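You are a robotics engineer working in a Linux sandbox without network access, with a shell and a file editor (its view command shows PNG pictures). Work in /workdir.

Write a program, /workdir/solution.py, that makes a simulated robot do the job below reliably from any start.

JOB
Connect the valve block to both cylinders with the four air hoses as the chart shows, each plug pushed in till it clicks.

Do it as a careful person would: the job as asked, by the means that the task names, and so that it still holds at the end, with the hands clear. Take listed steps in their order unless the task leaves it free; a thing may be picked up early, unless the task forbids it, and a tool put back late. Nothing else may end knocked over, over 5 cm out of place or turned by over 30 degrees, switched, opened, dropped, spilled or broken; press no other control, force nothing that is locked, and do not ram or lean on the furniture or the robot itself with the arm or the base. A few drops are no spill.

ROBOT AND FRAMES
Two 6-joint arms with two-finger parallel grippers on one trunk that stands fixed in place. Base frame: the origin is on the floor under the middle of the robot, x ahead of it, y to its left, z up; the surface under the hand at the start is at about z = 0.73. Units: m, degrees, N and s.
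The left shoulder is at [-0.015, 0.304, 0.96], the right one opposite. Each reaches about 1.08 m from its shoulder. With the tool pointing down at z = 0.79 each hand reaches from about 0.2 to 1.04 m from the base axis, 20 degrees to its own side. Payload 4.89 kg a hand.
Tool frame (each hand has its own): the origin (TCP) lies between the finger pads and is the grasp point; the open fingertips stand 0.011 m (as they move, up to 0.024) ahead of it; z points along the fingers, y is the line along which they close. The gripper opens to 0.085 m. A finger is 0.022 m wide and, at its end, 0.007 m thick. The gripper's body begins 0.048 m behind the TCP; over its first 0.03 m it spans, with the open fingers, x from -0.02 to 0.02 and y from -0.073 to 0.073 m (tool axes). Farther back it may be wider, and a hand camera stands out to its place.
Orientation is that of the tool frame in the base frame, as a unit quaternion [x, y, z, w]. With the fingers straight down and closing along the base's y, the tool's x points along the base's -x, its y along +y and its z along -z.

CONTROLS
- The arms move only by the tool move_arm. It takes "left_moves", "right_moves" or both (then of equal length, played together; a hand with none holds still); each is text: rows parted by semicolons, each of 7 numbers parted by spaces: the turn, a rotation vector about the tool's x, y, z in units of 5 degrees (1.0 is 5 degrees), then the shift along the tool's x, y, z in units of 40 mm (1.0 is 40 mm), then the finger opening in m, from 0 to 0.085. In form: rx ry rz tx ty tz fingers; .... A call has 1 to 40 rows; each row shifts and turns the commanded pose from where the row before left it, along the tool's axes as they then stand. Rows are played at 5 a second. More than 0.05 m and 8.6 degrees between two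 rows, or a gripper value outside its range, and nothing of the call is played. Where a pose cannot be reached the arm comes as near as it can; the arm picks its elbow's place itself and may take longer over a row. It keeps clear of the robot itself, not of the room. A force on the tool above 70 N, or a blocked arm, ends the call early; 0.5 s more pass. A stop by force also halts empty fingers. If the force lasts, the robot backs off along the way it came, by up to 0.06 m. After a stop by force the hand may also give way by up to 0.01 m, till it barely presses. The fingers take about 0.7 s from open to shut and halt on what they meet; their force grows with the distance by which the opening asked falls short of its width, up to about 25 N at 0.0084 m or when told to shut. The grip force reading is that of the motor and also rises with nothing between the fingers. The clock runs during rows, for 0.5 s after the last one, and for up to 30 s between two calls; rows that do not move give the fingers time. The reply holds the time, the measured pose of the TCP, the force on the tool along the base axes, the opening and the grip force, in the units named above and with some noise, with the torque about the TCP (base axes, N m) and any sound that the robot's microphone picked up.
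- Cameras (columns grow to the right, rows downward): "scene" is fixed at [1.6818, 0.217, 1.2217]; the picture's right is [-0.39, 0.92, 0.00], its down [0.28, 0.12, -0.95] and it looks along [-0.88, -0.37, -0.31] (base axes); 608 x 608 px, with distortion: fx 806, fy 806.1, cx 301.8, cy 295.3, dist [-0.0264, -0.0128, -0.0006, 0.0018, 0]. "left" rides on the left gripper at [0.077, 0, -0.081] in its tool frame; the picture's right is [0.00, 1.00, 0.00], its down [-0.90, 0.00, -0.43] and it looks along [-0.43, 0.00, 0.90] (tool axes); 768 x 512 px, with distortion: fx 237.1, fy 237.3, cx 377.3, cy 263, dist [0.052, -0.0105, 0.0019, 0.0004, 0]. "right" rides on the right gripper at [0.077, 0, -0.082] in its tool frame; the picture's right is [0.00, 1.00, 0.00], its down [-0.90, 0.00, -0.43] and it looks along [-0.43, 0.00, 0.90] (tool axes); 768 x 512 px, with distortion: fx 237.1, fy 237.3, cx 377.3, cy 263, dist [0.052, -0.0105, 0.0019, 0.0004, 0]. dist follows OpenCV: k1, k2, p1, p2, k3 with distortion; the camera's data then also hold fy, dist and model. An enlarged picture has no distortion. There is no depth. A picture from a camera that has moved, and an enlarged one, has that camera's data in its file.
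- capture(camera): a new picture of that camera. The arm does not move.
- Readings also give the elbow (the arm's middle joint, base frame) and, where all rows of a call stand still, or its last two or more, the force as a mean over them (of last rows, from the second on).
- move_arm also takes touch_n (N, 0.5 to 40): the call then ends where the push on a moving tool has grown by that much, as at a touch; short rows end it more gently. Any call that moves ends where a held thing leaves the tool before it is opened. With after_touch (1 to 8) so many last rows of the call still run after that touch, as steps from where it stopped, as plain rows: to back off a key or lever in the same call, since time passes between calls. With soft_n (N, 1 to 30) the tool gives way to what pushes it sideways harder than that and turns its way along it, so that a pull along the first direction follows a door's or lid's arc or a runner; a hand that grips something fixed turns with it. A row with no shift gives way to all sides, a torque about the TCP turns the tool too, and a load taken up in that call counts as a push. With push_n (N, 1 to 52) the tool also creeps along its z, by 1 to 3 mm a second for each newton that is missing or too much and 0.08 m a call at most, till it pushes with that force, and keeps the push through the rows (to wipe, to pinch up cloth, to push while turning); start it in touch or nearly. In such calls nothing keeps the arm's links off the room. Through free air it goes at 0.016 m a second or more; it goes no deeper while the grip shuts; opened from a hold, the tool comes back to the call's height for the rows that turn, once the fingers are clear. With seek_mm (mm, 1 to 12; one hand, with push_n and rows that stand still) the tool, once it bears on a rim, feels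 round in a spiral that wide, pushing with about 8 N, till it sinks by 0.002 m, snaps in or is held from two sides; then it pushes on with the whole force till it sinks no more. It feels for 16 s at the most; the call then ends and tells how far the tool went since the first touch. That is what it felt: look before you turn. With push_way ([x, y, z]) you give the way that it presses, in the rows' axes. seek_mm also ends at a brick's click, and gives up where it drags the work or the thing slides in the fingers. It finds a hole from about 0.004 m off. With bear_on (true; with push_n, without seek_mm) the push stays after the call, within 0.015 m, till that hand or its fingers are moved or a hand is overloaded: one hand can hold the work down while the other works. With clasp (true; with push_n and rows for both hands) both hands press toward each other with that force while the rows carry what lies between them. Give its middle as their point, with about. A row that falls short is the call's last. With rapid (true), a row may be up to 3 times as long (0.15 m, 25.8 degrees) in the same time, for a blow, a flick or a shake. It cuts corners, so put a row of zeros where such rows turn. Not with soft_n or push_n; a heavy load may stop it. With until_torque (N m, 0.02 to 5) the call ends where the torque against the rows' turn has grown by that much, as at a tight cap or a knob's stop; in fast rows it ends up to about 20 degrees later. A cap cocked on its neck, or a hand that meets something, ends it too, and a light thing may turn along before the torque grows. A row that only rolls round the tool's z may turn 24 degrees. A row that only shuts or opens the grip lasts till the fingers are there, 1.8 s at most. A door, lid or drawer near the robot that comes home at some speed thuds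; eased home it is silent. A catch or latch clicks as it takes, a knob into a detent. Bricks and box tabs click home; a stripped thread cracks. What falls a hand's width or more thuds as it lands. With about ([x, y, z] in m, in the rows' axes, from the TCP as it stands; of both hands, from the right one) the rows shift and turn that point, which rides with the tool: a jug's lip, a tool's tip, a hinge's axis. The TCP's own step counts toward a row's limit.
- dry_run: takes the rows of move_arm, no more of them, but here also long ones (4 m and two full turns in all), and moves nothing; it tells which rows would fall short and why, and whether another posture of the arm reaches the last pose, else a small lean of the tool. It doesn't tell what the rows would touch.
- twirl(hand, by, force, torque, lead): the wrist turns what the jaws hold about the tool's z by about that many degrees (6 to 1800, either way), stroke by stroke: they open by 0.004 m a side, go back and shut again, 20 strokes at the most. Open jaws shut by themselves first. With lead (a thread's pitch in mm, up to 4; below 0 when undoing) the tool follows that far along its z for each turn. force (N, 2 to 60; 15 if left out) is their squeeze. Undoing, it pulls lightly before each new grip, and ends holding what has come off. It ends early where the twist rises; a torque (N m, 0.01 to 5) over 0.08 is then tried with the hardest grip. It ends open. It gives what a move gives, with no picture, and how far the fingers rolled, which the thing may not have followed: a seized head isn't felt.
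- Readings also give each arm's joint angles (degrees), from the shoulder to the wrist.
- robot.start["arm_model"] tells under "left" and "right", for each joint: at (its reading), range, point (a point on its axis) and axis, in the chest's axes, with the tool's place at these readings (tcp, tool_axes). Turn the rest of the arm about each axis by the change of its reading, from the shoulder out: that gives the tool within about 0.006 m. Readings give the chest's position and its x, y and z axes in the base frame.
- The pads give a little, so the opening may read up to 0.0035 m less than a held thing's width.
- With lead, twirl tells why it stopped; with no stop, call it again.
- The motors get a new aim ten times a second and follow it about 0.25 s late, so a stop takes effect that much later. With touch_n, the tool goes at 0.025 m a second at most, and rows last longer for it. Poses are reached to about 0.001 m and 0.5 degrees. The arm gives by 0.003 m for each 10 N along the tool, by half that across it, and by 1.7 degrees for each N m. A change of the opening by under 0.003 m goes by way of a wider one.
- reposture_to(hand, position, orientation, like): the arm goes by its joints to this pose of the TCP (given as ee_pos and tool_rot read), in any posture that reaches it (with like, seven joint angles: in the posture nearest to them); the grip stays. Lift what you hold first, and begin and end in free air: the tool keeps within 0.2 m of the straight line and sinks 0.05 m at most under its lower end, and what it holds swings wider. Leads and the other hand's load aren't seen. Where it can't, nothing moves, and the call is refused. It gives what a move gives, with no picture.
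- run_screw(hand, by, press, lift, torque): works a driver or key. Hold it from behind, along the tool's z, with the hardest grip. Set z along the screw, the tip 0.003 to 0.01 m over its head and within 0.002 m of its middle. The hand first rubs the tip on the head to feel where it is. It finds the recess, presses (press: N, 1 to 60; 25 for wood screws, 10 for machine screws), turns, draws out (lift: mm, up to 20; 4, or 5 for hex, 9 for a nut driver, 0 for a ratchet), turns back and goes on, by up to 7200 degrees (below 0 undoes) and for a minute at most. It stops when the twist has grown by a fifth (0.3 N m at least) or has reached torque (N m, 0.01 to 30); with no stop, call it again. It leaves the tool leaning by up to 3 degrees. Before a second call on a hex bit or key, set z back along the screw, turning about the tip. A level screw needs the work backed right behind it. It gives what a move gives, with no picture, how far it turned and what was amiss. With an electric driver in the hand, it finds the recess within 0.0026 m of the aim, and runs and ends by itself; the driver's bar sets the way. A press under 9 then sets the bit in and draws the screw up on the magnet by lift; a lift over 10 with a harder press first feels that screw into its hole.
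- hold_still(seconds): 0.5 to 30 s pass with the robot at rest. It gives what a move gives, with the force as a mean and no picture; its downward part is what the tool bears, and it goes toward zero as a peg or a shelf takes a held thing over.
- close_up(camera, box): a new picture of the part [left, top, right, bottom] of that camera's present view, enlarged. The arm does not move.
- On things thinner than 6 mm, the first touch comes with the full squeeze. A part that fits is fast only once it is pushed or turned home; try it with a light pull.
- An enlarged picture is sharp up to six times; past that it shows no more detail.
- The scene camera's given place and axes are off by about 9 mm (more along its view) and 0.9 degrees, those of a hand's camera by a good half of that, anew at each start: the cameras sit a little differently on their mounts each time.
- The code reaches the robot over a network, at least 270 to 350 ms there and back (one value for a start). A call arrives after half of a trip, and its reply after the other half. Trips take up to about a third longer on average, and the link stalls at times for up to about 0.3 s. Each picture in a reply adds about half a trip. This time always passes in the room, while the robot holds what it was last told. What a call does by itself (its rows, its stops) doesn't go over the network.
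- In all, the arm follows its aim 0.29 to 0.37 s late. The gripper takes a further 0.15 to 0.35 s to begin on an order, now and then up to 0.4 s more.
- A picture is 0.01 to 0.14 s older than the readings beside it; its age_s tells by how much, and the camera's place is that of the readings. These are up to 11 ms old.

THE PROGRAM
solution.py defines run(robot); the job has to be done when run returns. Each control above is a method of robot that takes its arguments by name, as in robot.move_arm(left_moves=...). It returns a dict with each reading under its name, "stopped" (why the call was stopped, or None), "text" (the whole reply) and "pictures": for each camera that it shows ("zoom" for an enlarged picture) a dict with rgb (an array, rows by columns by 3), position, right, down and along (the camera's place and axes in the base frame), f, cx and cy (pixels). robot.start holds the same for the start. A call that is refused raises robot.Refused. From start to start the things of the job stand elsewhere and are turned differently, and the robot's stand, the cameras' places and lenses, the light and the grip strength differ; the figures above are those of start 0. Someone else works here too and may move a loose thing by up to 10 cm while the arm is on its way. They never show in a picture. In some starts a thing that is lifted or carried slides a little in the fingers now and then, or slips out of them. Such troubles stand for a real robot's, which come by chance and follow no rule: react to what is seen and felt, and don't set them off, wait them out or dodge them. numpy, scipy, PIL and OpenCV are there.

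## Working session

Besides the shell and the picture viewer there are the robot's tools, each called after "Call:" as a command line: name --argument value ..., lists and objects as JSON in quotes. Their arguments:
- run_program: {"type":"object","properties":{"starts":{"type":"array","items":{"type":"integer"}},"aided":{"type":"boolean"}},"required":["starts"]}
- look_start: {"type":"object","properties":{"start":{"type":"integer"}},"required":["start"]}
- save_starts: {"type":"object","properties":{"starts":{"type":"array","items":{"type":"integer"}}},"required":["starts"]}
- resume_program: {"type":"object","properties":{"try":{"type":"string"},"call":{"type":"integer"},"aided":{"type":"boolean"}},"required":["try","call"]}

Start 0 reads:
time: 0.0
left_ee_pos: [0.5569, -0.0629, 1.0618]
left_tool_rot: [0.0, 1.0, 0.0, 0.0]
left_contact_force: [0.6, 0.3, 0.8]
left_wrist_torque: [-0.01, -0.02, -0.05]
left_grip_width: 0.0853
left_finger_force: 0.0
left_joint angles: [33.0, 26.5, 0.0, 68.9, 95.4, 90.0, 33.0]
left_elbow: [0.217, 0.3129, 1.3385]
right_ee_pos: [0.3945, -0.3983, 1.0033]
right_tool_rot: [0.0, 1.0, 0.0, 0.0]
right_contact_force: [-0.1, -0.6, 1.3]
right_wrist_torque: [-0.01, 0.01, 0.02]
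right_grip_width: 0.0853
right_finger_force: 0.1
right_joint angles: [-19.8, -23.7, 0.0, 129.0, 105.4, 90.0, -19.8]
right_elbow: [-0.0982, -0.3547, 1.3479]
chest position: [-0.0, 0.0, 0.9602]
chest axes: [[1.0, 0.0, 0.0], [0.0, 1.0, 0.0], [0.0, 0.0, 1.0]]
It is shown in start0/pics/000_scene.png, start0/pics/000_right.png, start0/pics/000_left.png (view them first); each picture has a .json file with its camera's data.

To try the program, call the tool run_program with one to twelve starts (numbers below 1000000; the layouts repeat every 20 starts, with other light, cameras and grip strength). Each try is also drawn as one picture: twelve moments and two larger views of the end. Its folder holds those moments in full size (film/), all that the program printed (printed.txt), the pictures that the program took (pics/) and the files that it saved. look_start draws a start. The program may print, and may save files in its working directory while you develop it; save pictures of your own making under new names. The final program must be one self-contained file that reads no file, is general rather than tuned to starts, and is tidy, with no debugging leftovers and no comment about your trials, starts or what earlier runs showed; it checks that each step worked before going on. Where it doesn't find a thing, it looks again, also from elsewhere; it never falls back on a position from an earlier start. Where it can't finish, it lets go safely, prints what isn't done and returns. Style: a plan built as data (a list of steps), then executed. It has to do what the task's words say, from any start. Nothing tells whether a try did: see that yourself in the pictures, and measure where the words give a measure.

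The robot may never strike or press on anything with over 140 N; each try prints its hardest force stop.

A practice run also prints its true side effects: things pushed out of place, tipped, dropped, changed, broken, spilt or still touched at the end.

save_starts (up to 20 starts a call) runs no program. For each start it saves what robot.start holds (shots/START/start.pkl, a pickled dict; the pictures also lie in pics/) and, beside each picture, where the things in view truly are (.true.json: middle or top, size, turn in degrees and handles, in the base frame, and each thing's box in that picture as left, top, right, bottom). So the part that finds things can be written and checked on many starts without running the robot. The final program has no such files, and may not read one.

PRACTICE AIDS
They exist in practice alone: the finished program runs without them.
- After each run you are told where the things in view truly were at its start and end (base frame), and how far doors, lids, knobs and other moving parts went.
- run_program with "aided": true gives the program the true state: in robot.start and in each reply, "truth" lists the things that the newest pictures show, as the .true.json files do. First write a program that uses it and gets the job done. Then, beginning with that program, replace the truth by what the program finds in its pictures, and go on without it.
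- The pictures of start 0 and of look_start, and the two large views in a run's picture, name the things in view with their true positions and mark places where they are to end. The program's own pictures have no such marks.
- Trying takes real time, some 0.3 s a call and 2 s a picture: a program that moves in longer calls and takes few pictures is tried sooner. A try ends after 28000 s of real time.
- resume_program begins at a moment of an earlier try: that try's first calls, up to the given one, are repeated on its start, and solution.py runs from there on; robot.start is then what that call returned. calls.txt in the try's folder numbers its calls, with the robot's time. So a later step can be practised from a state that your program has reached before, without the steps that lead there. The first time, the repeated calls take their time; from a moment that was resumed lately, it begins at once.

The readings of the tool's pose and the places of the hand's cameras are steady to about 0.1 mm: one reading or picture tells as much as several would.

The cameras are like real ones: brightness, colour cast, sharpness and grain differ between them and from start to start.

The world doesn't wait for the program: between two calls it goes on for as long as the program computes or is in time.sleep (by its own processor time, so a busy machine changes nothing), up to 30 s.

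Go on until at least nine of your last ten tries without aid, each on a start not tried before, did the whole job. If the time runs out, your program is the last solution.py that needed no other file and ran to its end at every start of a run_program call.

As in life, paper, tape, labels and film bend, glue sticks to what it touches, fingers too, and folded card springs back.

```bash
cd /workdir; ls -laR . | head -50; cat start0/pics/*.json; nproc; free -g; python3 -c "import cv2, scipy, numpy; print(cv2.__version__, scipy.__version__, numpy.__version__)"
```

```text
.:
total 16
drwxr-xr-x  4 agent agent 4096 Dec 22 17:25 .
drwxr-xr-x 22 root  root  4096 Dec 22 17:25 ..
drwxr-xr-x  2 agent agent 4096 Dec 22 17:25 pics
drwxr-xr-x  3 agent agent 4096 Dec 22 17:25 start0

./pics:
total 8
drwxr-xr-x 2 agent agent 4096 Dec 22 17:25 .
drwxr-xr-x 4 agent agent 4096 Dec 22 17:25 ..

./start0:
total 12
drwxr-xr-x 3 agent agent 4096 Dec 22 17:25 .
drwxr-xr-x 4 agent agent 4096 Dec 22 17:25 ..
drwxr-xr-x 2 agent agent 4096 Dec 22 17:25 pics

./start0/pics:
total 1384
drwxr-xr-x 2 agent agent   4096 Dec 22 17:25 .
drwxr-xr-x 3 agent agent   4096 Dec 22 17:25 ..
-rw-r--r-- 1 agent agent    272 Jan  1  1970 000_left.json
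-rw-r--r-- 1 agent agent 490378 Jan  1  1970 000_left.png
-rw-r--r-- 1 agent agent    273 Jan  1  1970 000_right.json
-rw-r--r-- 1 agent agent 441455 Jan  1  1970 000_right.png
-rw-r--r-- 1 agent agent    274 Jan  1  1970 000_scene.json
-rw-r--r-- 1 agent agent 461670 Jan  1  1970 000_scene.png
{"position": [0.4792, -0.0628, 1.1438], "right": [0.0015, 1.0, -0.0], "down": [0.9029, -0.0014, 0.4299], "along": [0.4299, -0.0007, -0.9029], "f": 237.1, "cx": 377.3, "cy": 263.0, "fy": 237.3, "dist": [0.052, -0.0105, 0.0019, 0.0004, 0], "model": "radial", "age_s": 0.019}{"position": [0.319, -0.3982, 1.0845], "right": [0.0015, 1.0, -0.0001], "down": [0.9029, -0.0013, 0.4299], "along": [0.4299, -0.0007, -0.9029], "f": 237.1, "cx": 377.3, "cy": 263.0, "fy": 237.3, "dist": [0.052, -0.0105, 0.0019, 0.0004, 0], "model": "radial", "age_s": 0.02}{"position": [1.6818, 0.217, 1.2217], "right": [-0.3891, 0.9212, 0.0], "down": [0.2819, 0.1191, -0.952], "along": [-0.877, -0.3705, -0.306], "f": 806.0, "cx": 301.8, "cy": 295.3, "fy": 806.1, "dist": [-0.0264, -0.0128, -0.0006, 0.0018, 0], "model": "radial", "age_s": 0.035}2
               total        used        free      shared  buff/cache   available
Mem:               3           0           3           0           0           3
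Swap:              0           0           0
4.12.0 1.16.1 2.3.5
```

View /workdir/start0/pics/000_scene.png

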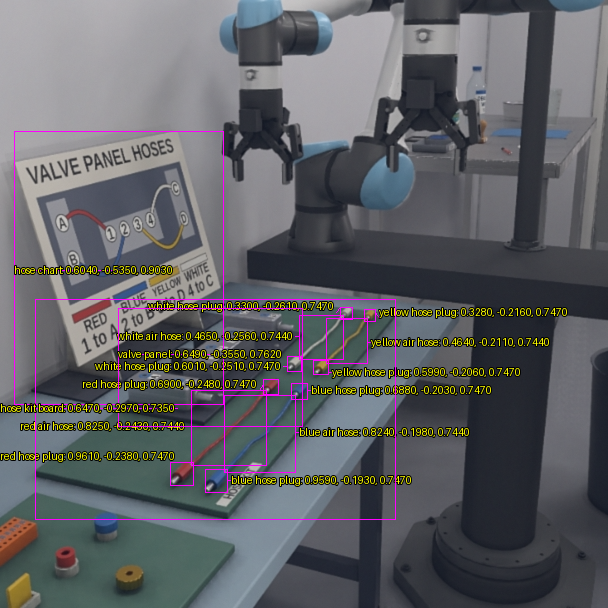

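View /workdir/start0/pics/000_right.png

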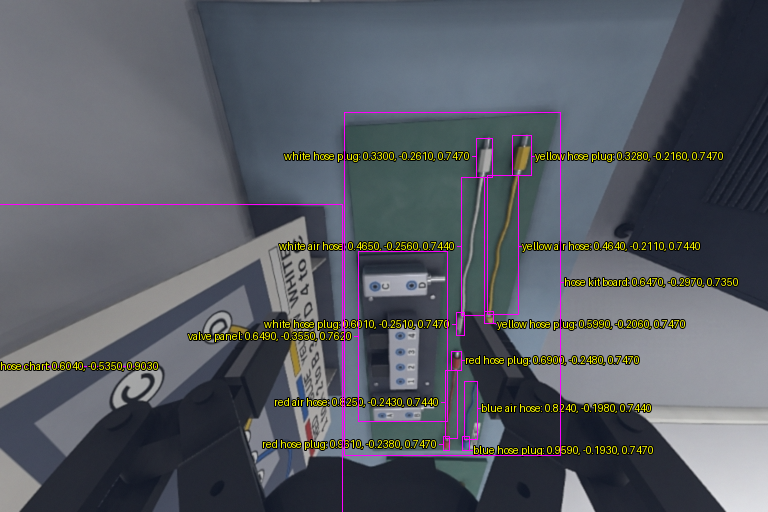

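View /workdir/start0/pics/000_left.png

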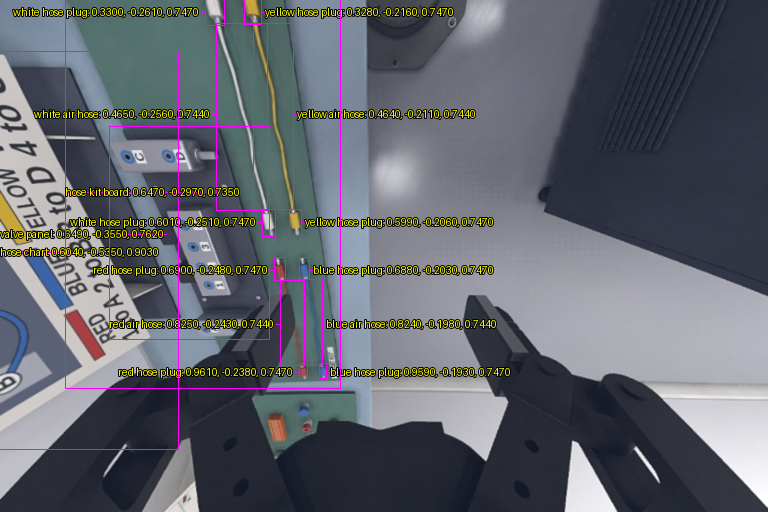

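Call:
save_starts --starts '[0,1,2,3,4,5,6,7,8,9,10,11,12,13,14,15,16,17,18,19]'

```text
shots/0: start.pkl, pics/000_scene.true.json, pics/000_right.true.json, pics/000_left.true.json
shots/1: start.pkl, pics/000_scene.true.json, pics/000_right.true.json, pics/000_left.true.json
shots/2: start.pkl, pics/000_scene.true.json, pics/000_right.true.json, pics/000_left.true.json
shots/3: start.pkl, pics/000_scene.true.json, pics/000_right.true.json, pics/000_left.true.json
shots/4: start.pkl, pics/000_scene.true.json, pics/000_right.true.json, pics/000_left.true.json
shots/5: start.pkl, pics/000_scene.true.json, pics/000_right.true.json, pics/000_left.true.json
shots/6: start.pkl, pics/000_scene.true.json, pics/000_right.true.json, pics/000_left.true.json
shots/7: start.pkl, pics/000_scene.true.json, pics/000_right.true.json, pics/000_left.true.json
shots/8: start.pkl, pics/000_scene.true.json, pics/000_right.true.json, pics/000_left.true.json
shots/9: start.pkl, pics/000_scene.true.json, pics/000_right.true.json, pics/000_left.true.json
shots/10: start.pkl, pics/000_scene.true.json, pics/000_right.true.json, pics/000_left.true.json
shots/11: start.pkl, pics/000_scene.true.json, pics/000_right.true.json, pics/000_left.true.json
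shots/12: start.pkl, pics/000_scene.true.json, pics/000_right.true.json, pics/000_left.true.json
shots/13: start.pkl, pics/000_scene.true.json, pics/000_right.true.json, pics/000_left.true.json
shots/14: start.pkl, pics/000_scene.true.json, pics/000_right.true.json, pics/000_left.true.json
shots/15: start.pkl, pics/000_scene.true.json, pics/000_right.true.json, pics/000_left.true.json
shots/16: start.pkl, pics/000_scene.true.json, pics/000_right.true.json, pics/000_left.true.json
shots/17: start.pkl, pics/000_scene.true.json, pics/000_right.true.json, pics/000_left.true.json
shots/18: start.pkl, pics/000_scene.true.json, pics/000_right.true.json, pics/000_left.true.json
shots/19: start.pkl, pics/000_scene.true.json, pics/000_right.true.json, pics/000_left.true.json
```

```bash
cd /workdir; ls -R shots/0; cat shots/0/pics/000_scene.true.json; echo; python3 -c "
import pickle
d=pickle.load(open('shots/0/start.pkl','rb'))
for k,v in d.items():
    if k=='pictures':
        for c,p in v.items(): print(c,{a:(b if a!='rgb' else b.shape) for a,b in p.items()})
    else: print(k,':',v)
"
```

```text
shots/0:
pics
start.pkl

shots/0/pics:
000_left.json
000_left.png
000_left.true.json
000_right.json
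000_right.png
000_right.true.json
000_scene.json
000_scene.png
000_scene.true.json
{"time_s": 0.0, "things": [{"name": "red air hose", "centre": [0.825, -0.243, 0.744], "corners": [[0.939, -0.239, 0.747], [0.939, -0.239, 0.747], [0.711, -0.247, 0.747], [0.711, -0.247, 0.747]], "top_z": 0.747, "box": [191, 390, 266, 465]}, {"name": "red hose plug", "centre": [0.961, -0.238, 0.747], "size": [0.014, 0.014, 0.045], "yaw": 116.0, "tilt": 90, "foot_top_z": [0.74, 0.754], "box": [170, 462, 193, 485]}, {"name": "red hose plug", "centre": [0.69, -0.248, 0.747], "size": [0.014, 0.014, 0.045], "yaw": -100.0, "tilt": 90, "foot_top_z": [0.74, 0.754], "box": [263, 379, 278, 394]}, {"name": "blue air hose", "centre": [0.824, -0.198, 0.744], "corners": [[0.938, -0.194, 0.747], [0.938, -0.194, 0.747], [0.71, -0.202, 0.747], [0.71, -0.202, 0.747]], "top_z": 0.747, "box": [224, 395, 295, 472]}, {"name": "blue hose plug", "centre": [0.959, -0.193, 0.747], "size": [0.014, 0.014, 0.045], "yaw": -99.0, "tilt": 90, "foot_top_z": [0.74, 0.754], "box": [205, 469, 227, 492]}, {"name": "blue hose plug", "centre": [0.688, -0.203, 0.747], "size": [0.014, 0.014, 0.045], "yaw": 130.0, "tilt": 90, "foot_top_z": [0.74, 0.754], "box": [291, 383, 307, 399]}, {"name": "yellow air hose", "centre": [0.464, -0.211, 0.744], "corners": [[0.578, -0.207, 0.747], [0.578, -0.207, 0.747], [0.35, -0.215, 0.747], [0.35, -0.215, 0.747]], "top_z": 0.747, "box": [326, 318, 367, 363]}, {"name": "yellow hose plug", "centre": [0.599, -0.206, 0.747], "size": [0.014, 0.014, 0.045], "yaw": 142.0, "tilt": 90, "foot_top_z": [0.74, 0.754], "box": [313, 360, 328, 374]}, {"name": "yellow hose plug", "centre": [0.328, -0.216, 0.747], "size": [0.014, 0.014, 0.045], "yaw": -99.0, "tilt": 90, "foot_top_z": [0.74, 0.754], "box": [364, 309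, 375, 321]}, {"name": "white air hose", "centre": [0.465, -0.256, 0.744], "corners": [[0.579, -0.252, 0.747], [0.579, -0.252, 0.747], [0.352, -0.26, 0.747], [0.352, -0.26, 0.747]], "top_z": 0.747, "box": [299, 315, 343, 359]}, {"name": "white hose plug", "centre": [0.601, -0.251, 0.747], "size": [0.014, 0.014, 0.045], "yaw": -93.0, "tilt": 90, "foot_top_z": [0.74, 0.754], "box": [287, 356, 301, 371]}, {"name": "white hose plug", "centre": [0.33, -0.261, 0.747], "size": [0.014, 0.014, 0.045], "yaw": 107.0, "tilt": 90, "foot_top_z": [0.74, 0.754], "box": [340, 307, 352, 319]}, {"name": "hose chart", "centre": [0.604, -0.535, 0.903], "size": [0.42, 0.11, 0.347], "yaw": 180.0, "tilt": 0, "foot_top_z": [0.73, 1.077], "box": [14, 131, 223, 404]}, {"name": "valve panel", "centre": [0.649, -0.355, 0.762], "size": [0.37, 0.135, 0.044], "yaw": -178.0, "tilt": 0, "foot_top_z": [0.74, 0.784], "box": [118, 308, 302, 426]}, {"name": "hose kit board", "centre": [0.647, -0.297, 0.735], "size": [0.72, 0.26, 0.01], "yaw": -178.0, "tilt": 0, "foot_top_z": [0.73, 0.74], "box": [35, 299, 395, 519]}]}
stopped : None
text : time: 0.0
left_ee_pos: [0.5569, -0.0629, 1.0618]
left_tool_rot: [0.0, 1.0, 0.0, 0.0]
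left_contact_force: [0.6, 0.3, 0.8]
left_wrist_torque: [-0.01, -0.02, -0.05]
left_grip_width: 0.0853
left_finger_force: 0.0
left_joint angles: [33.0, 26.5, 0.0, 68.9, 95.4, 90.0, 33.0]
left_elbow: [0.217, 0.3129, 1.3385]
right_ee_pos: [0.3945, -0.3983, 1.0033]
right_tool_rot: [0.0, 1.0, 0.0, 0.0]
right_contact_force: [-0.1, -0.6, 1.3]
right_wrist_torque: [-0.01, 0.01, 0.02]
right_grip_width: 0.0853
right_finger_force: 0.1
right_joint angles: [-19.8, -23.7, 0.0, 129.0, 105.4, 90.0, -19.8]
right_elbow: [-0.0982, -0.3547, 1.3479]
chest position: [-0.0, 0.0, 0.9602]
chest axes: [[1.0, 0.0, 0.0], [0.0, 1.0, 0.0], [0.0, 0.0, 1.0]]
time : 0.0
left_ee_pos : [0.5569, -0.0629, 1.0618]
left_tool_rot : [0.0, 1.0, 0.0, 0.0]
left_contact_force : [0.6, 0.3, 0.8]
left_wrist_torque : [-0.01, -0.02, -0.05]
left_grip_width : 0.0853
left_finger_force : 0.0
left_joint angles : [33.0, 26.5, 0.0, 68.9, 95.4, 90.0, 33.0]
left_elbow : [0.217, 0.3129, 1.3385]
right_ee_pos : [0.3945, -0.3983, 1.0033]
right_tool_rot : [0.0, 1.0, 0.0, 0.0]
right_contact_force : [-0.1, -0.6, 1.3]
right_wrist_torque : [-0.01, 0.01, 0.02]
right_grip_width : 0.0853
right_finger_force : 0.1
right_joint angles : [-19.8, -23.7, 0.0, 129.0, 105.4, 90.0, -19.8]
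right_elbow : [-0.0982, -0.3547, 1.3479]
chest position : [-0.0, 0.0, 0.9602]
chest axes : [[1.0, 0.0, 0.0], [0.0, 1.0, 0.0], [0.0, 0.0, 1.0]]
scene {'position': array([1.6818, 0.217 , 1.2217]), 'right': array([-0.3891,  0.9212,  0.    ]), 'down': array([ 0.2819,  0.1191, -0.952 ]), 'along': array([-0.877 , -0.3705, -0.306 ]), 'f': 806.0, 'cx': 301.8, 'cy': 295.3, 'fy': 806.1, 'dist': array([-0.0264, -0.0128, -0.0006,  0.0018,  0.    ]), 'model': 'radial', 'age_s': 0.035, 'rgb': (608, 608, 3)}
right {'position': array([ 0.319 , -0.3982,  1.0845]), 'right': array([ 1.5e-03,  1.0e+00, -1.0e-04]), 'down': array([ 0.9029, -0.0013,  0.4299]), 'along': array([ 4.299e-01, -7.000e-04, -9.029e-01]), 'f': 237.1, 'cx': 377.3, 'cy': 263.0, 'fy': 237.3, 'dist': array([ 0.052 , -0.0105,  0.0019,  0.0004,  0.    ]), 'model': 'radial', 'age_s': 0.02, 'rgb': (512, 768, 3)}
left {'position': array([ 0.4792, -0.0628,  1.1438]), 'right': array([ 0.0015,  1.    , -0.    ]), 'down': array([ 0.9029, -0.0014,  0.4299]), 'along': array([ 4.299e-01, -7.000e-04, -9.029e-01]), 'f': 237.1, 'cx': 377.3, 'cy': 263.0, 'fy': 237.3, 'dist': array([ 0.052 , -0.0105,  0.0019,  0.0004,  0.    ]), 'model': 'radial', 'age_s': 0.019, 'rgb': (512, 768, 3)}
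arm_model : {'left': {'at': [33.02, 26.46, 0.0, 68.89, 95.36, 90.0, 33.02], 'range': [[-170.0, 170.0], [-95.0, 112.0], [0.0, 0.0], [2.0, 164.0], [-66.0, 273.0], [-170.0, 170.0], [-175.0, 175.0]], 'point': [[0.06, 0.42, 0.0], [-0.0152, 0.3043, 0.0], [-0.0152, 0.3043, 0.0], [0.215, 0.3109, 0.3805], [0.5422, 0.0982, 0.3439], [0.473, -0.0082, 0.3439], [0.5569, -0.0627, 0.2439]], 'axis': [[0.0, 0.0, -1.0], [0.5449, 0.8385, 0.0], [0.0, 0.0, 0.0], [0.5449, 0.8385, 0.0], [-0.5449, -0.8385, 0.0], [0.8385, -0.5449, 0.0], [0.0, 0.0, 1.0]], 'slides': [False, False, False, False, False, False, False], 'tcp': [0.5569, -0.0627, 0.1018], 'tool_axes': [[-1.0, -0.0001, 0.0], [-0.0001, 1.0, 0.0], [0.0, 0.0, -1.0]]}, 'right': {'at': [-19.85, -23.69, 0.0, 129.04, 105.35, 90.0, -19.84], 'range': [[-170.0, 170.0], [-95.0, 112.0], [0.0, 0.0], [2.0, 164.0], [-66.0, 273.0], [-170.0, 170.0], [-175.0, 175.0]], 'point': [[0.06, -0.42, 0.0], [0.1069, -0.2902, 0.0], [0.1069, -0.2902, 0.0], [-0.0983, -0.3554, 0.3892], [0.2573, -0.4838, 0.2854], [0.3004, -0.3643, 0.2854], [0.3945, -0.3983, 0.1854]], 'axis': [[0.0, 0.0, 1.0], [0.3395, 0.9406, 0.0], [0.0, 0.0, 0.0], [0.3395, 0.9406, 0.0], [-0.3395, -0.9406, 0.0], [-0.9406, 0.3395, 0.0], [0.0, 0.0, -1.0]], 'slides': [False, False, False, False, False, False, False], 'tcp': [0.3945, -0.3983, 0.0434], 'tool_axes': [[-1.0, 0.0, 0.0], [0.0, 1.0, 0.0], [0.0, 0.0, -1.0]]}}
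```

```bash
cd /workdir; mkdir -p dev; cat > dev/mont.py <<'E'
import pickle, numpy as np, cv2, json
for cam in ['scene','right','left']:
    ims=[]
    for s in range(20):
        d=pickle.load(open(f'shots/{s}/start.pkl','rb'))
        im=d['pictures'][cam]['rgb'][:,:,::-1].copy()
        im=cv2.resize(im,None,fx=0.55,fy=0.55,interpolation=cv2.INTER_AREA)
        cv2.putText(im,str(s),(5,20),0,0.7,(0,255,255),2)
        ims.append(im)
    n=5 if cam=='scene' else 4
    M=np.vstack([np.hstack(ims[i:i+n]) for i in range(0,20,n)])
    cv2.imwrite(f'dev/m_{cam}.png',M)
for s in range(20):
    d=pickle.load(open(f'shots/{s}/start.pkl','rb'))
    T={}
    for cam in ['scene','right','left']:
        for t in json.load(open(f'shots/{s}/pics/000_{cam}.true.json'))['things']:
            T[(t['name'],tuple(t['centre']))]=t
    print(s,'L',d['left_ee_pos'],'R',d['right_ee_pos'],'chest',d['chest position'],'cam',d['pictures']['scene']['position'])
    for (n,c),t in T.items():
        if 'air hose' in n: continue
        print('    ',n,c,t.get('yaw') if 'plug' not in n else '')
E
python3 dev/mont.py
```

```text
0 L [0.5569, -0.0629, 1.0618] R [0.3945, -0.3983, 1.0033] chest [-0.0, 0.0, 0.9602] cam [1.6818 0.217  1.2217]
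     red hose plug (0.961, -0.238, 0.747) 
     red hose plug (0.69, -0.248, 0.747) 
     blue hose plug (0.959, -0.193, 0.747) 
     blue hose plug (0.688, -0.203, 0.747) 
     yellow hose plug (0.599, -0.206, 0.747) 
     yellow hose plug (0.328, -0.216, 0.747) 
     white hose plug (0.601, -0.251, 0.747) 
     white hose plug (0.33, -0.261, 0.747) 
     hose chart (0.604, -0.535, 0.903) 180.0
     valve panel (0.649, -0.355, 0.762) -178.0
     hose kit board (0.647, -0.297, 0.735) -178.0
1 L [0.4671, 0.4957, 1.0212] R [0.5577, -0.0537, 1.0852] chest [-0.0, 0.0001, 0.9601] cam [0.8927 1.4023 1.1538]
     red hose plug (0.845, 0.498, 0.747) 
     red hose plug (0.655, 0.304, 0.747) 
     blue hose plug (0.812, 0.53, 0.747) 
     blue hose plug (0.623, 0.336, 0.747) 
     yellow hose plug (0.561, 0.272, 0.747) 
     yellow hose plug (0.372, 0.078, 0.747) 
     white hose plug (0.593, 0.241, 0.747) 
     white hose plug (0.404, 0.047, 0.747) 
     hose chart (0.816, 0.078, 0.903) -136.0
     hose kit board (0.659, 0.239, 0.735) -134.0
     valve panel (0.7, 0.199, 0.762) -134.0
2 L [0.451, 0.4447, 1.0118] R [0.5603, -0.0068, 1.0745] chest [-0.0001, 0.0002, 0.9601] cam [0.8147 1.0439 1.0662]
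     red hose plug (0.808, 0.498, 0.747) 
     red hose plug (0.629, 0.295, 0.747) 
     blue hose plug (0.774, 0.528, 0.747) 
     blue hose plug (0.595, 0.324, 0.747) 
     yellow hose plug (0.537, 0.257, 0.747) 
     yellow hose plug (0.358, 0.053, 0.747) 
     white hose plug (0.57, 0.228, 0.747) 
     white hose plug (0.392, 0.024, 0.747) 
     hose chart (0.82, 0.083, 0.903) -134.0
     valve panel (0.68, 0.191, 0.762) -131.0
     hose kit board (0.636, 0.229, 0.735) -131.0
3 L [0.5275, 0.4993, 1.0772] R [0.5586, -0.0429, 1.0576] chest [-0.0001, -0.0001, 0.96] cam [0.9098 1.0026 1.1145]
     red hose plug (0.838, 0.471, 0.747) 
     red hose plug (0.642, 0.284, 0.747) 
     blue hose plug (0.807, 0.504, 0.747) 
     blue hose plug (0.611, 0.317, 0.747) 
     yellow hose plug (0.547, 0.255, 0.747) 
     yellow hose plug (0.351, 0.068, 0.747) 
     white hose plug (0.578, 0.223, 0.747) 
     white hose plug (0.382, 0.036, 0.747) 
     hose chart (0.794, 0.054, 0.903) -134.0
     valve panel (0.683, 0.177, 0.762) -136.0
     hose kit board (0.643, 0.219, 0.735) -136.0
4 L [0.5144, 0.4683, 1.082] R [0.5603, 0.0126, 1.0571] chest [0.0, 0.0002, 0.96] cam [0.7939 1.446  1.2202]
     red hose plug (0.919, 0.558, 0.747) 
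     red hose plug (0.743, 0.352, 0.747) 
     blue hose plug (0.884, 0.587, 0.747) 
     blue hose plug (0.709, 0.381, 0.747) 
     yellow hose plug (0.651, 0.313, 0.747) 
     yellow hose plug (0.475, 0.107, 0.747) 
     white hose plug (0.685, 0.284, 0.747) 
     white hose plug (0.509, 0.078, 0.747) 
     hose chart (0.867, 0.052, 0.903) -137.0
     valve panel (0.794, 0.249, 0.762) -130.0
5 L [0.5955, 0.0273, 1.024] R [0.4167, -0.3749, 1.0361] chest [0.0001, -0.0001, 0.96] cam [1.3428 0.0651 1.2358]
     red hose plug (0.956, -0.238, 0.747) 
     red hose plug (0.686, -0.244, 0.747) 
     blue hose plug (0.955, -0.193, 0.747) 
     blue hose plug (0.684, -0.199, 0.747) 
     yellow hose plug (0.596, -0.201, 0.747) 
     yellow hose plug (0.325, -0.208, 0.747) 
     white hose plug (0.597, -0.246, 0.747) 
     white hose plug (0.326, -0.253, 0.747) 
     hose chart (0.589, -0.515, 0.903) -178.0
     valve panel (0.644, -0.351, 0.762) -179.0
     hose kit board (0.642, -0.293, 0.735) -179.0
6 L [0.4703, 0.4693, 0.9946] R [0.5575, -0.0563, 1.0735] chest [-0.0001, -0.0001, 0.96] cam [1.0134 0.9677 1.1229]
     red hose plug (0.832, 0.504, 0.747) 
     red hose plug (0.638, 0.314, 0.747) 
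     blue hose plug (0.801, 0.536, 0.747) 
     blue hose plug (0.607, 0.346, 0.747) 
     yellow hose plug (0.543, 0.284, 0.747) 
     yellow hose plug (0.35, 0.094, 0.747) 
     white hose plug (0.575, 0.252, 0.747) 
     white hose plug (0.381, 0.062, 0.747) 
     hose chart (0.749, 0.023, 0.903) -140.0
     hose kit board (0.64, 0.249, 0.735) -136.0
     valve panel (0.681, 0.207, 0.762) -136.0
7 L [0.5745, 0.5645, 1.0799] R [0.5579, -0.0542, 1.0435] chest [0.0, -0.0001, 0.9601] cam [0.7665 1.0646 1.0884]
     red hose plug (0.839, 0.481, 0.747) 
     red hose plug (0.636, 0.302, 0.747) 
     blue hose plug (0.809, 0.515, 0.747) 
     blue hose plug (0.606, 0.335, 0.747) 
     yellow hose plug (0.54, 0.277, 0.747) 
     yellow hose plug (0.336, 0.097, 0.747) 
     white hose plug (0.569, 0.243, 0.747) 
     white hose plug (0.366, 0.063, 0.747) 
     hose chart (0.741, 0.003, 0.903) -132.0
     valve panel (0.673, 0.193, 0.762) -139.0
     hose kit board (0.635, 0.236, 0.735) -139.0
8 L [0.54, 0.4834, 1.0835] R [0.5596, 0.0268, 1.0756] chest [0.0, 0.0001, 0.96] cam [-0.0659 -0.1275  1.0899]
     red hose plug (0.856, 0.501, 0.747) 
     red hose plug (0.668, 0.307, 0.747) 
     blue hose plug (0.824, 0.533, 0.747) 
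     blue hose plug (0.636, 0.338, 0.747) 
     yellow hose plug (0.574, 0.274, 0.747) 
     yellow hose plug (0.385, 0.079, 0.747) 
     white hose plug (0.606, 0.243, 0.747) 
     white hose plug (0.418, 0.048, 0.747) 
     hose chart (0.821, 0.085, 0.903) -134.0
     valve panel (0.713, 0.201, 0.762) -134.0
     hose kit board (0.672, 0.241, 0.735) -134.0
9 L [0.5624, 0.5788, 1.0942] R [0.56, -0.0102, 0.9894] chest [-0.0, -0.0, 0.9599] cam [-0.075  -0.1135  1.1884]
     red hose plug (0.808, 0.508, 0.747) 
     red hose plug (0.636, 0.299, 0.747) 
     blue hose plug (0.773, 0.537, 0.747) 
     blue hose plug (0.601, 0.328, 0.747) 
     yellow hose plug (0.544, 0.259, 0.747) 
     yellow hose plug (0.372, 0.05, 0.747) 
     white hose plug (0.579, 0.23, 0.747) 
     white hose plug (0.407, 0.021, 0.747) 
     hose chart (0.823, 0.075, 0.903) -135.0
     valve panel (0.689, 0.197, 0.762) -129.0
     hose kit board (0.645, 0.234, 0.735) -129.0
10 L [0.4987, 0.4659, 1.0418] R [0.5584, -0.0465, 1.0344] chest [-0.0, 0.0001, 0.9599] cam [0.9143 1.3042 1.3941]
     red hose plug (0.806, 0.519, 0.747) 
     red hose plug (0.63, 0.312, 0.747) 
     blue hose plug (0.771, 0.548, 0.747) 
     blue hose plug (0.596, 0.341, 0.747) 
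     yellow hose plug (0.538, 0.273, 0.747) 
     yellow hose plug (0.362, 0.067, 0.747) 
     white hose plug (0.572, 0.244, 0.747) 
     white hose plug (0.397, 0.038, 0.747) 
     hose chart (0.826, 0.103, 0.903) -134.0
     valve panel (0.682, 0.21, 0.762) -130.0
     hose kit board (0.638, 0.247, 0.735) -130.0
11 L [0.418, 0.4834, 1.0222] R [0.5602, 0.0146, 1.0175] chest [0.0001, -0.0, 0.9601] cam [0.8017 1.0501 1.0685]
     red hose plug (0.809, 0.487, 0.747) 
     red hose plug (0.623, 0.29, 0.747) 
     blue hose plug (0.776, 0.518, 0.747) 
     blue hose plug (0.59, 0.321, 0.747) 
     yellow hose plug (0.529, 0.256, 0.747) 
     yellow hose plug (0.344, 0.058, 0.747) 
     white hose plug (0.562, 0.225, 0.747) 
     white hose plug (0.377, 0.028, 0.747) 
     hose chart (0.769, 0.044, 0.903) -133.0
     valve panel (0.67, 0.185, 0.762) -133.0
     hose kit board (0.628, 0.225, 0.735) -133.0
12 L [0.4794, 0.495, 1.0148] R [0.5603, -0.0059, 0.9997] chest [0.0001, -0.0, 0.9601] cam [-0.1037 -0.0905  1.0449]
     red hose plug (0.863, 0.481, 0.747) 
     red hose plug (0.664, 0.298, 0.747) 
     blue hose plug (0.833, 0.514, 0.747) 
     blue hose plug (0.633, 0.331, 0.747) 
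     yellow hose plug (0.567, 0.271, 0.747) 
     yellow hose plug (0.368, 0.088, 0.747) 
     white hose plug (0.598, 0.238, 0.747) 
     white hose plug (0.398, 0.055, 0.747) 
     hose chart (0.828, 0.07, 0.903) -135.0
     valve panel (0.702, 0.19, 0.762) -137.0
     hose kit board (0.663, 0.232, 0.735) -137.0
13 L [0.4223, 0.4623, 1.0599] R [0.5602, -0.0174, 1.0605] chest [0.0001, -0.0001, 0.9599] cam [0.8633 1.0447 1.0975]
     red hose plug (0.832, 0.5, 0.747) 
     red hose plug (0.647, 0.301, 0.747) 
     blue hose plug (0.799, 0.53, 0.747) 
     blue hose plug (0.614, 0.332, 0.747) 
     yellow hose plug (0.554, 0.267, 0.747) 
     yellow hose plug (0.369, 0.068, 0.747) 
     white hose plug (0.587, 0.236, 0.747) 
     white hose plug (0.402, 0.038, 0.747) 
     hose chart (0.826, 0.103, 0.903) -135.0
     valve panel (0.694, 0.196, 0.762) -133.0
     hose kit board (0.652, 0.236, 0.735) -133.0
14 L [0.5026, 0.5167, 1.0409] R [0.5578, -0.0544, 0.9976] chest [0.0, 0.0001, 0.9599] cam [1.0275 0.9817 1.1031]
     red hose plug (0.867, 0.489, 0.747) 
     red hose plug (0.662, 0.312, 0.747) 
     blue hose plug (0.837, 0.523, 0.747) 
     blue hose plug (0.632, 0.346, 0.747) 
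     yellow hose plug (0.565, 0.287, 0.747) 
     yellow hose plug (0.36, 0.11, 0.747) 
     white hose plug (0.594, 0.253, 0.747) 
     white hose plug (0.39, 0.076, 0.747) 
     hose chart (0.795, 0.042, 0.903) -134.0
     valve panel (0.697, 0.202, 0.762) -139.0
     hose kit board (0.659, 0.246, 0.735) -139.0
15 L [0.522, 0.4466, 1.0037] R [0.5565, -0.0659, 1.026] chest [0.0001, 0.0, 0.9598] cam [1.0206 1.0616 1.0495]
     red hose plug (0.955, 0.504, 0.747) 
     red hose plug (0.759, 0.317, 0.747) 
     blue hose plug (0.924, 0.537, 0.747) 
     blue hose plug (0.728, 0.349, 0.747) 
     yellow hose plug (0.663, 0.288, 0.747) 
     yellow hose plug (0.468, 0.1, 0.747) 
     white hose plug (0.695, 0.255, 0.747) 
     white hose plug (0.499, 0.068, 0.747) 
     hose chart (0.882, 0.065, 0.903) -133.0
     hose kit board (0.76, 0.251, 0.735) -136.0
     valve panel (0.8, 0.209, 0.762) -136.0
16 L [0.4326, 0.438, 1.0674] R [0.5593, -0.0359, 1.0458] chest [-0.0, -0.0002, 0.9599] cam [0.7012 1.7761 1.2446]
     red hose plug (0.82, 0.433, 0.747) 
     red hose plug (0.626, 0.244, 0.747) 
     blue hose plug (0.788, 0.465, 0.747) 
     blue hose plug (0.594, 0.276, 0.747) 
     yellow hose plug (0.531, 0.213, 0.747) 
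     yellow hose plug (0.337, 0.024, 0.747) 
     white hose plug (0.562, 0.181, 0.747) 
     white hose plug (0.369, -0.008, 0.747) 
     hose chart (0.803, 0.06, 0.903) -135.0
     valve panel (0.668, 0.137, 0.762) -136.0
     hose kit board (0.628, 0.178, 0.735) -136.0
17 L [0.6052, 0.4821, 1.0665] R [0.5572, -0.0599, 1.0254] chest [0.0, -0.0001, 0.96] cam [0.918  1.037  1.0904]
     red hose plug (0.835, 0.523, 0.747) 
     red hose plug (0.657, 0.318, 0.747) 
     blue hose plug (0.801, 0.552, 0.747) 
     blue hose plug (0.623, 0.348, 0.747) 
     yellow hose plug (0.564, 0.281, 0.747) 
     yellow hose plug (0.386, 0.077, 0.747) 
     white hose plug (0.598, 0.251, 0.747) 
     white hose plug (0.42, 0.047, 0.747) 
     hose chart (0.803, 0.06, 0.903) -135.0
     hose kit board (0.663, 0.253, 0.735) -131.0
     valve panel (0.707, 0.215, 0.762) -131.0
18 L [0.466, 0.4097, 1.0405] R [0.4741, 0.0105, 1.0959] chest [-0.0002, -0.0, 0.9601] cam [0.8673 1.057  1.0812]
     red hose plug (0.869, 0.483, 0.747) 
     red hose plug (0.677, 0.291, 0.747) 
     blue hose plug (0.837, 0.515, 0.747) 
     blue hose plug (0.645, 0.323, 0.747) 
     yellow hose plug (0.582, 0.26, 0.747) 
     yellow hose plug (0.391, 0.069, 0.747) 
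     white hose plug (0.614, 0.229, 0.747) 
     white hose plug (0.422, 0.037, 0.747) 
     hose chart (0.8, 0.056, 0.903) -134.0
     hose kit board (0.68, 0.226, 0.735) -135.0
     valve panel (0.721, 0.185, 0.762) -135.0
19 L [0.4932, 0.5928, 1.0139] R [0.5599, -0.0232, 1.0843] chest [0.0001, 0.0003, 0.9601] cam [0.8848 1.0533 1.2389]
     red hose plug (0.888, 0.506, 0.747) 
     red hose plug (0.688, 0.324, 0.747) 
     blue hose plug (0.858, 0.539, 0.747) 
     blue hose plug (0.657, 0.357, 0.747) 
     yellow hose plug (0.591, 0.297, 0.747) 
     yellow hose plug (0.391, 0.114, 0.747) 
     white hose plug (0.622, 0.264, 0.747) 
     white hose plug (0.421, 0.081, 0.747) 
     hose chart (0.865, 0.113, 0.903) -136.0
     valve panel (0.726, 0.215, 0.762) -138.0
```

View /workdir/dev/m_scene.png

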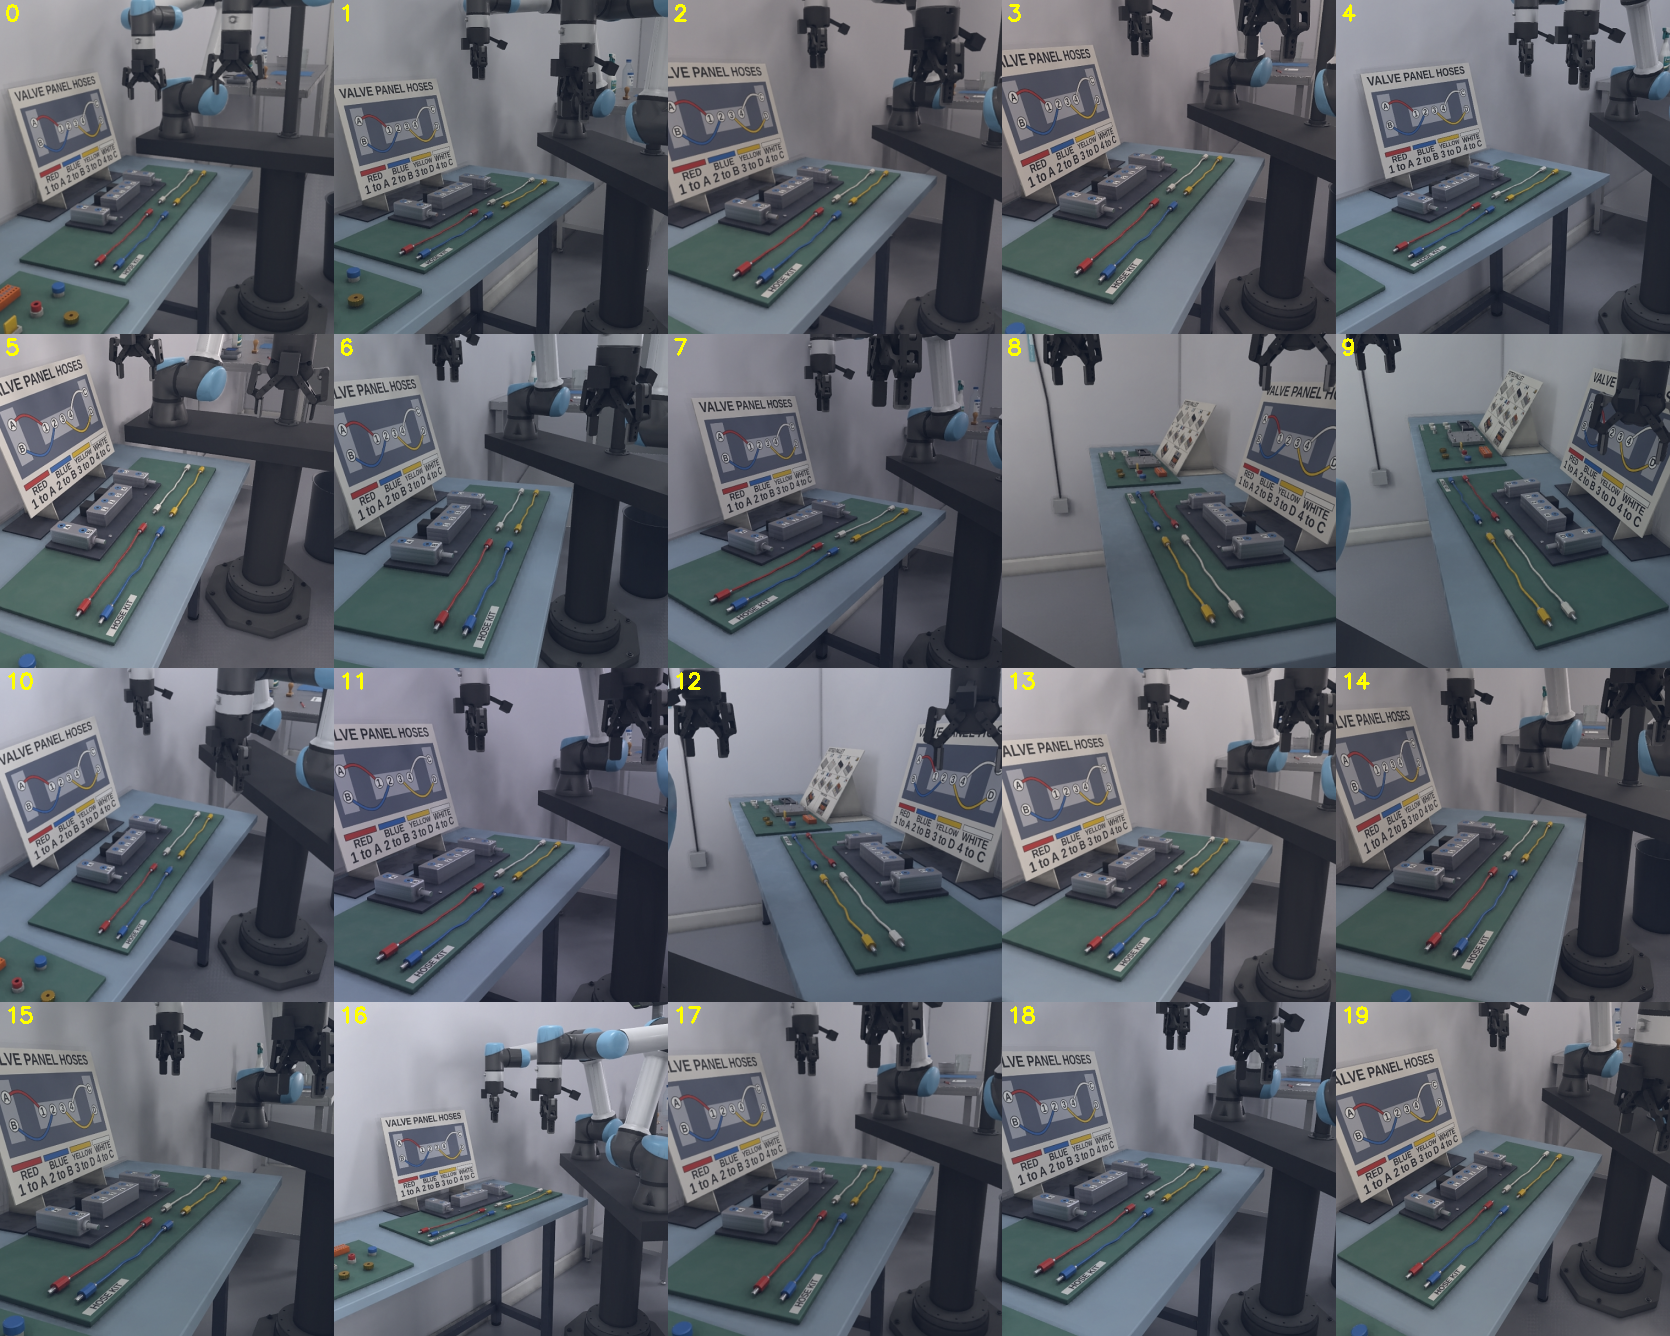

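View /workdir/dev/m_right.png

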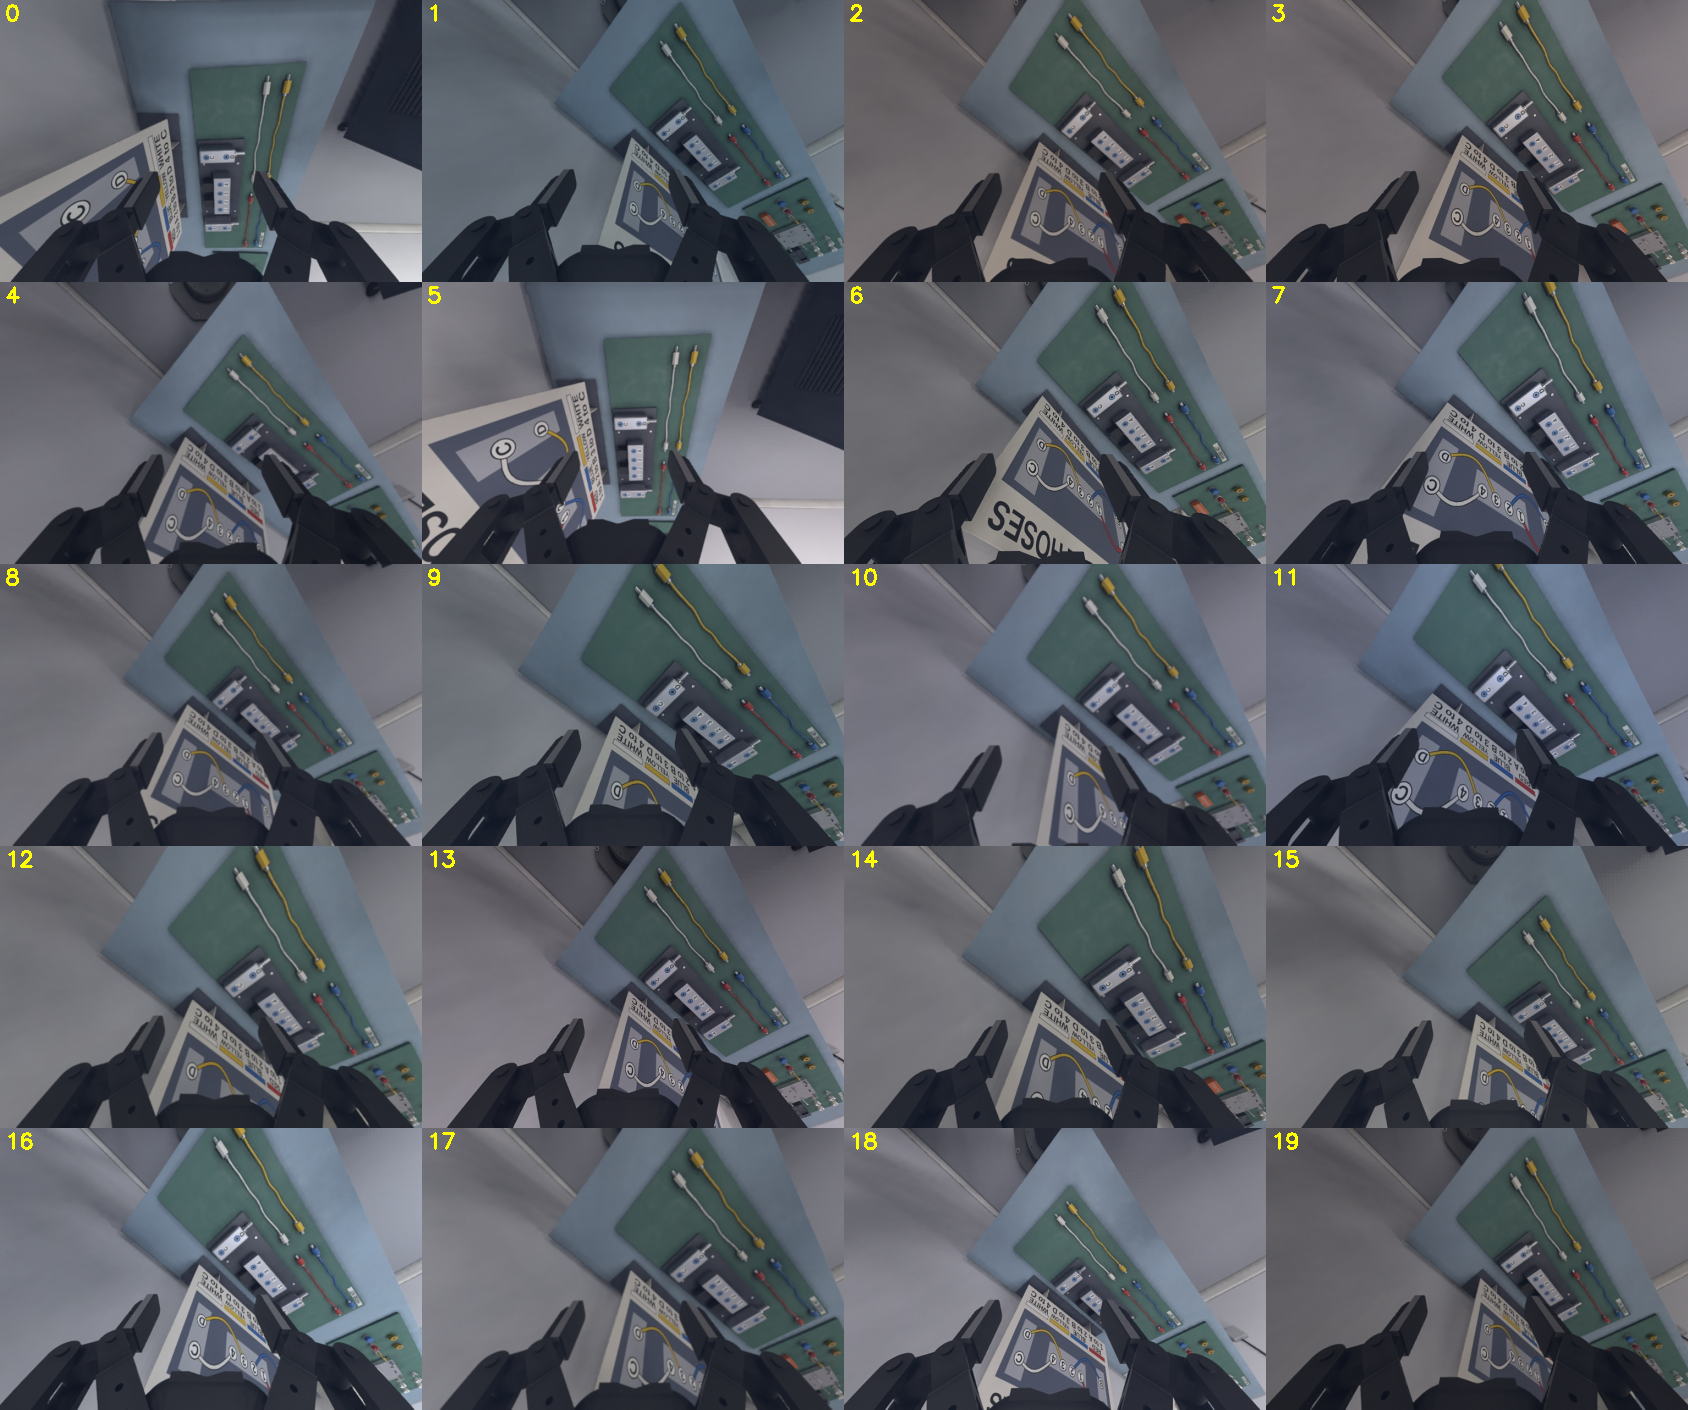

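```bash
cd /workdir; cat > dev/v.py <<'E'
import pickle, numpy as np, cv2, sys
s,cam=sys.argv[1],sys.argv[2]
d=pickle.load(open(f'shots/{s}/start.pkl','rb'))
im=d['pictures'][cam]['rgb'][:,:,::-1].copy()
k=float(sys.argv[3])
if len(sys.argv)>4:
    l,t,r,b=map(int,sys.argv[4:8]); im=im[t:b,l:r]
cv2.imwrite(f'dev/v_{s}_{cam}.png',cv2.resize(im,None,fx=k,fy=k,interpolation=cv2.INTER_CUBIC))
E
python3 dev/v.py 5 scene 2.2; python3 dev/v.py 9 scene 2.2
```

```text
(no output)
```

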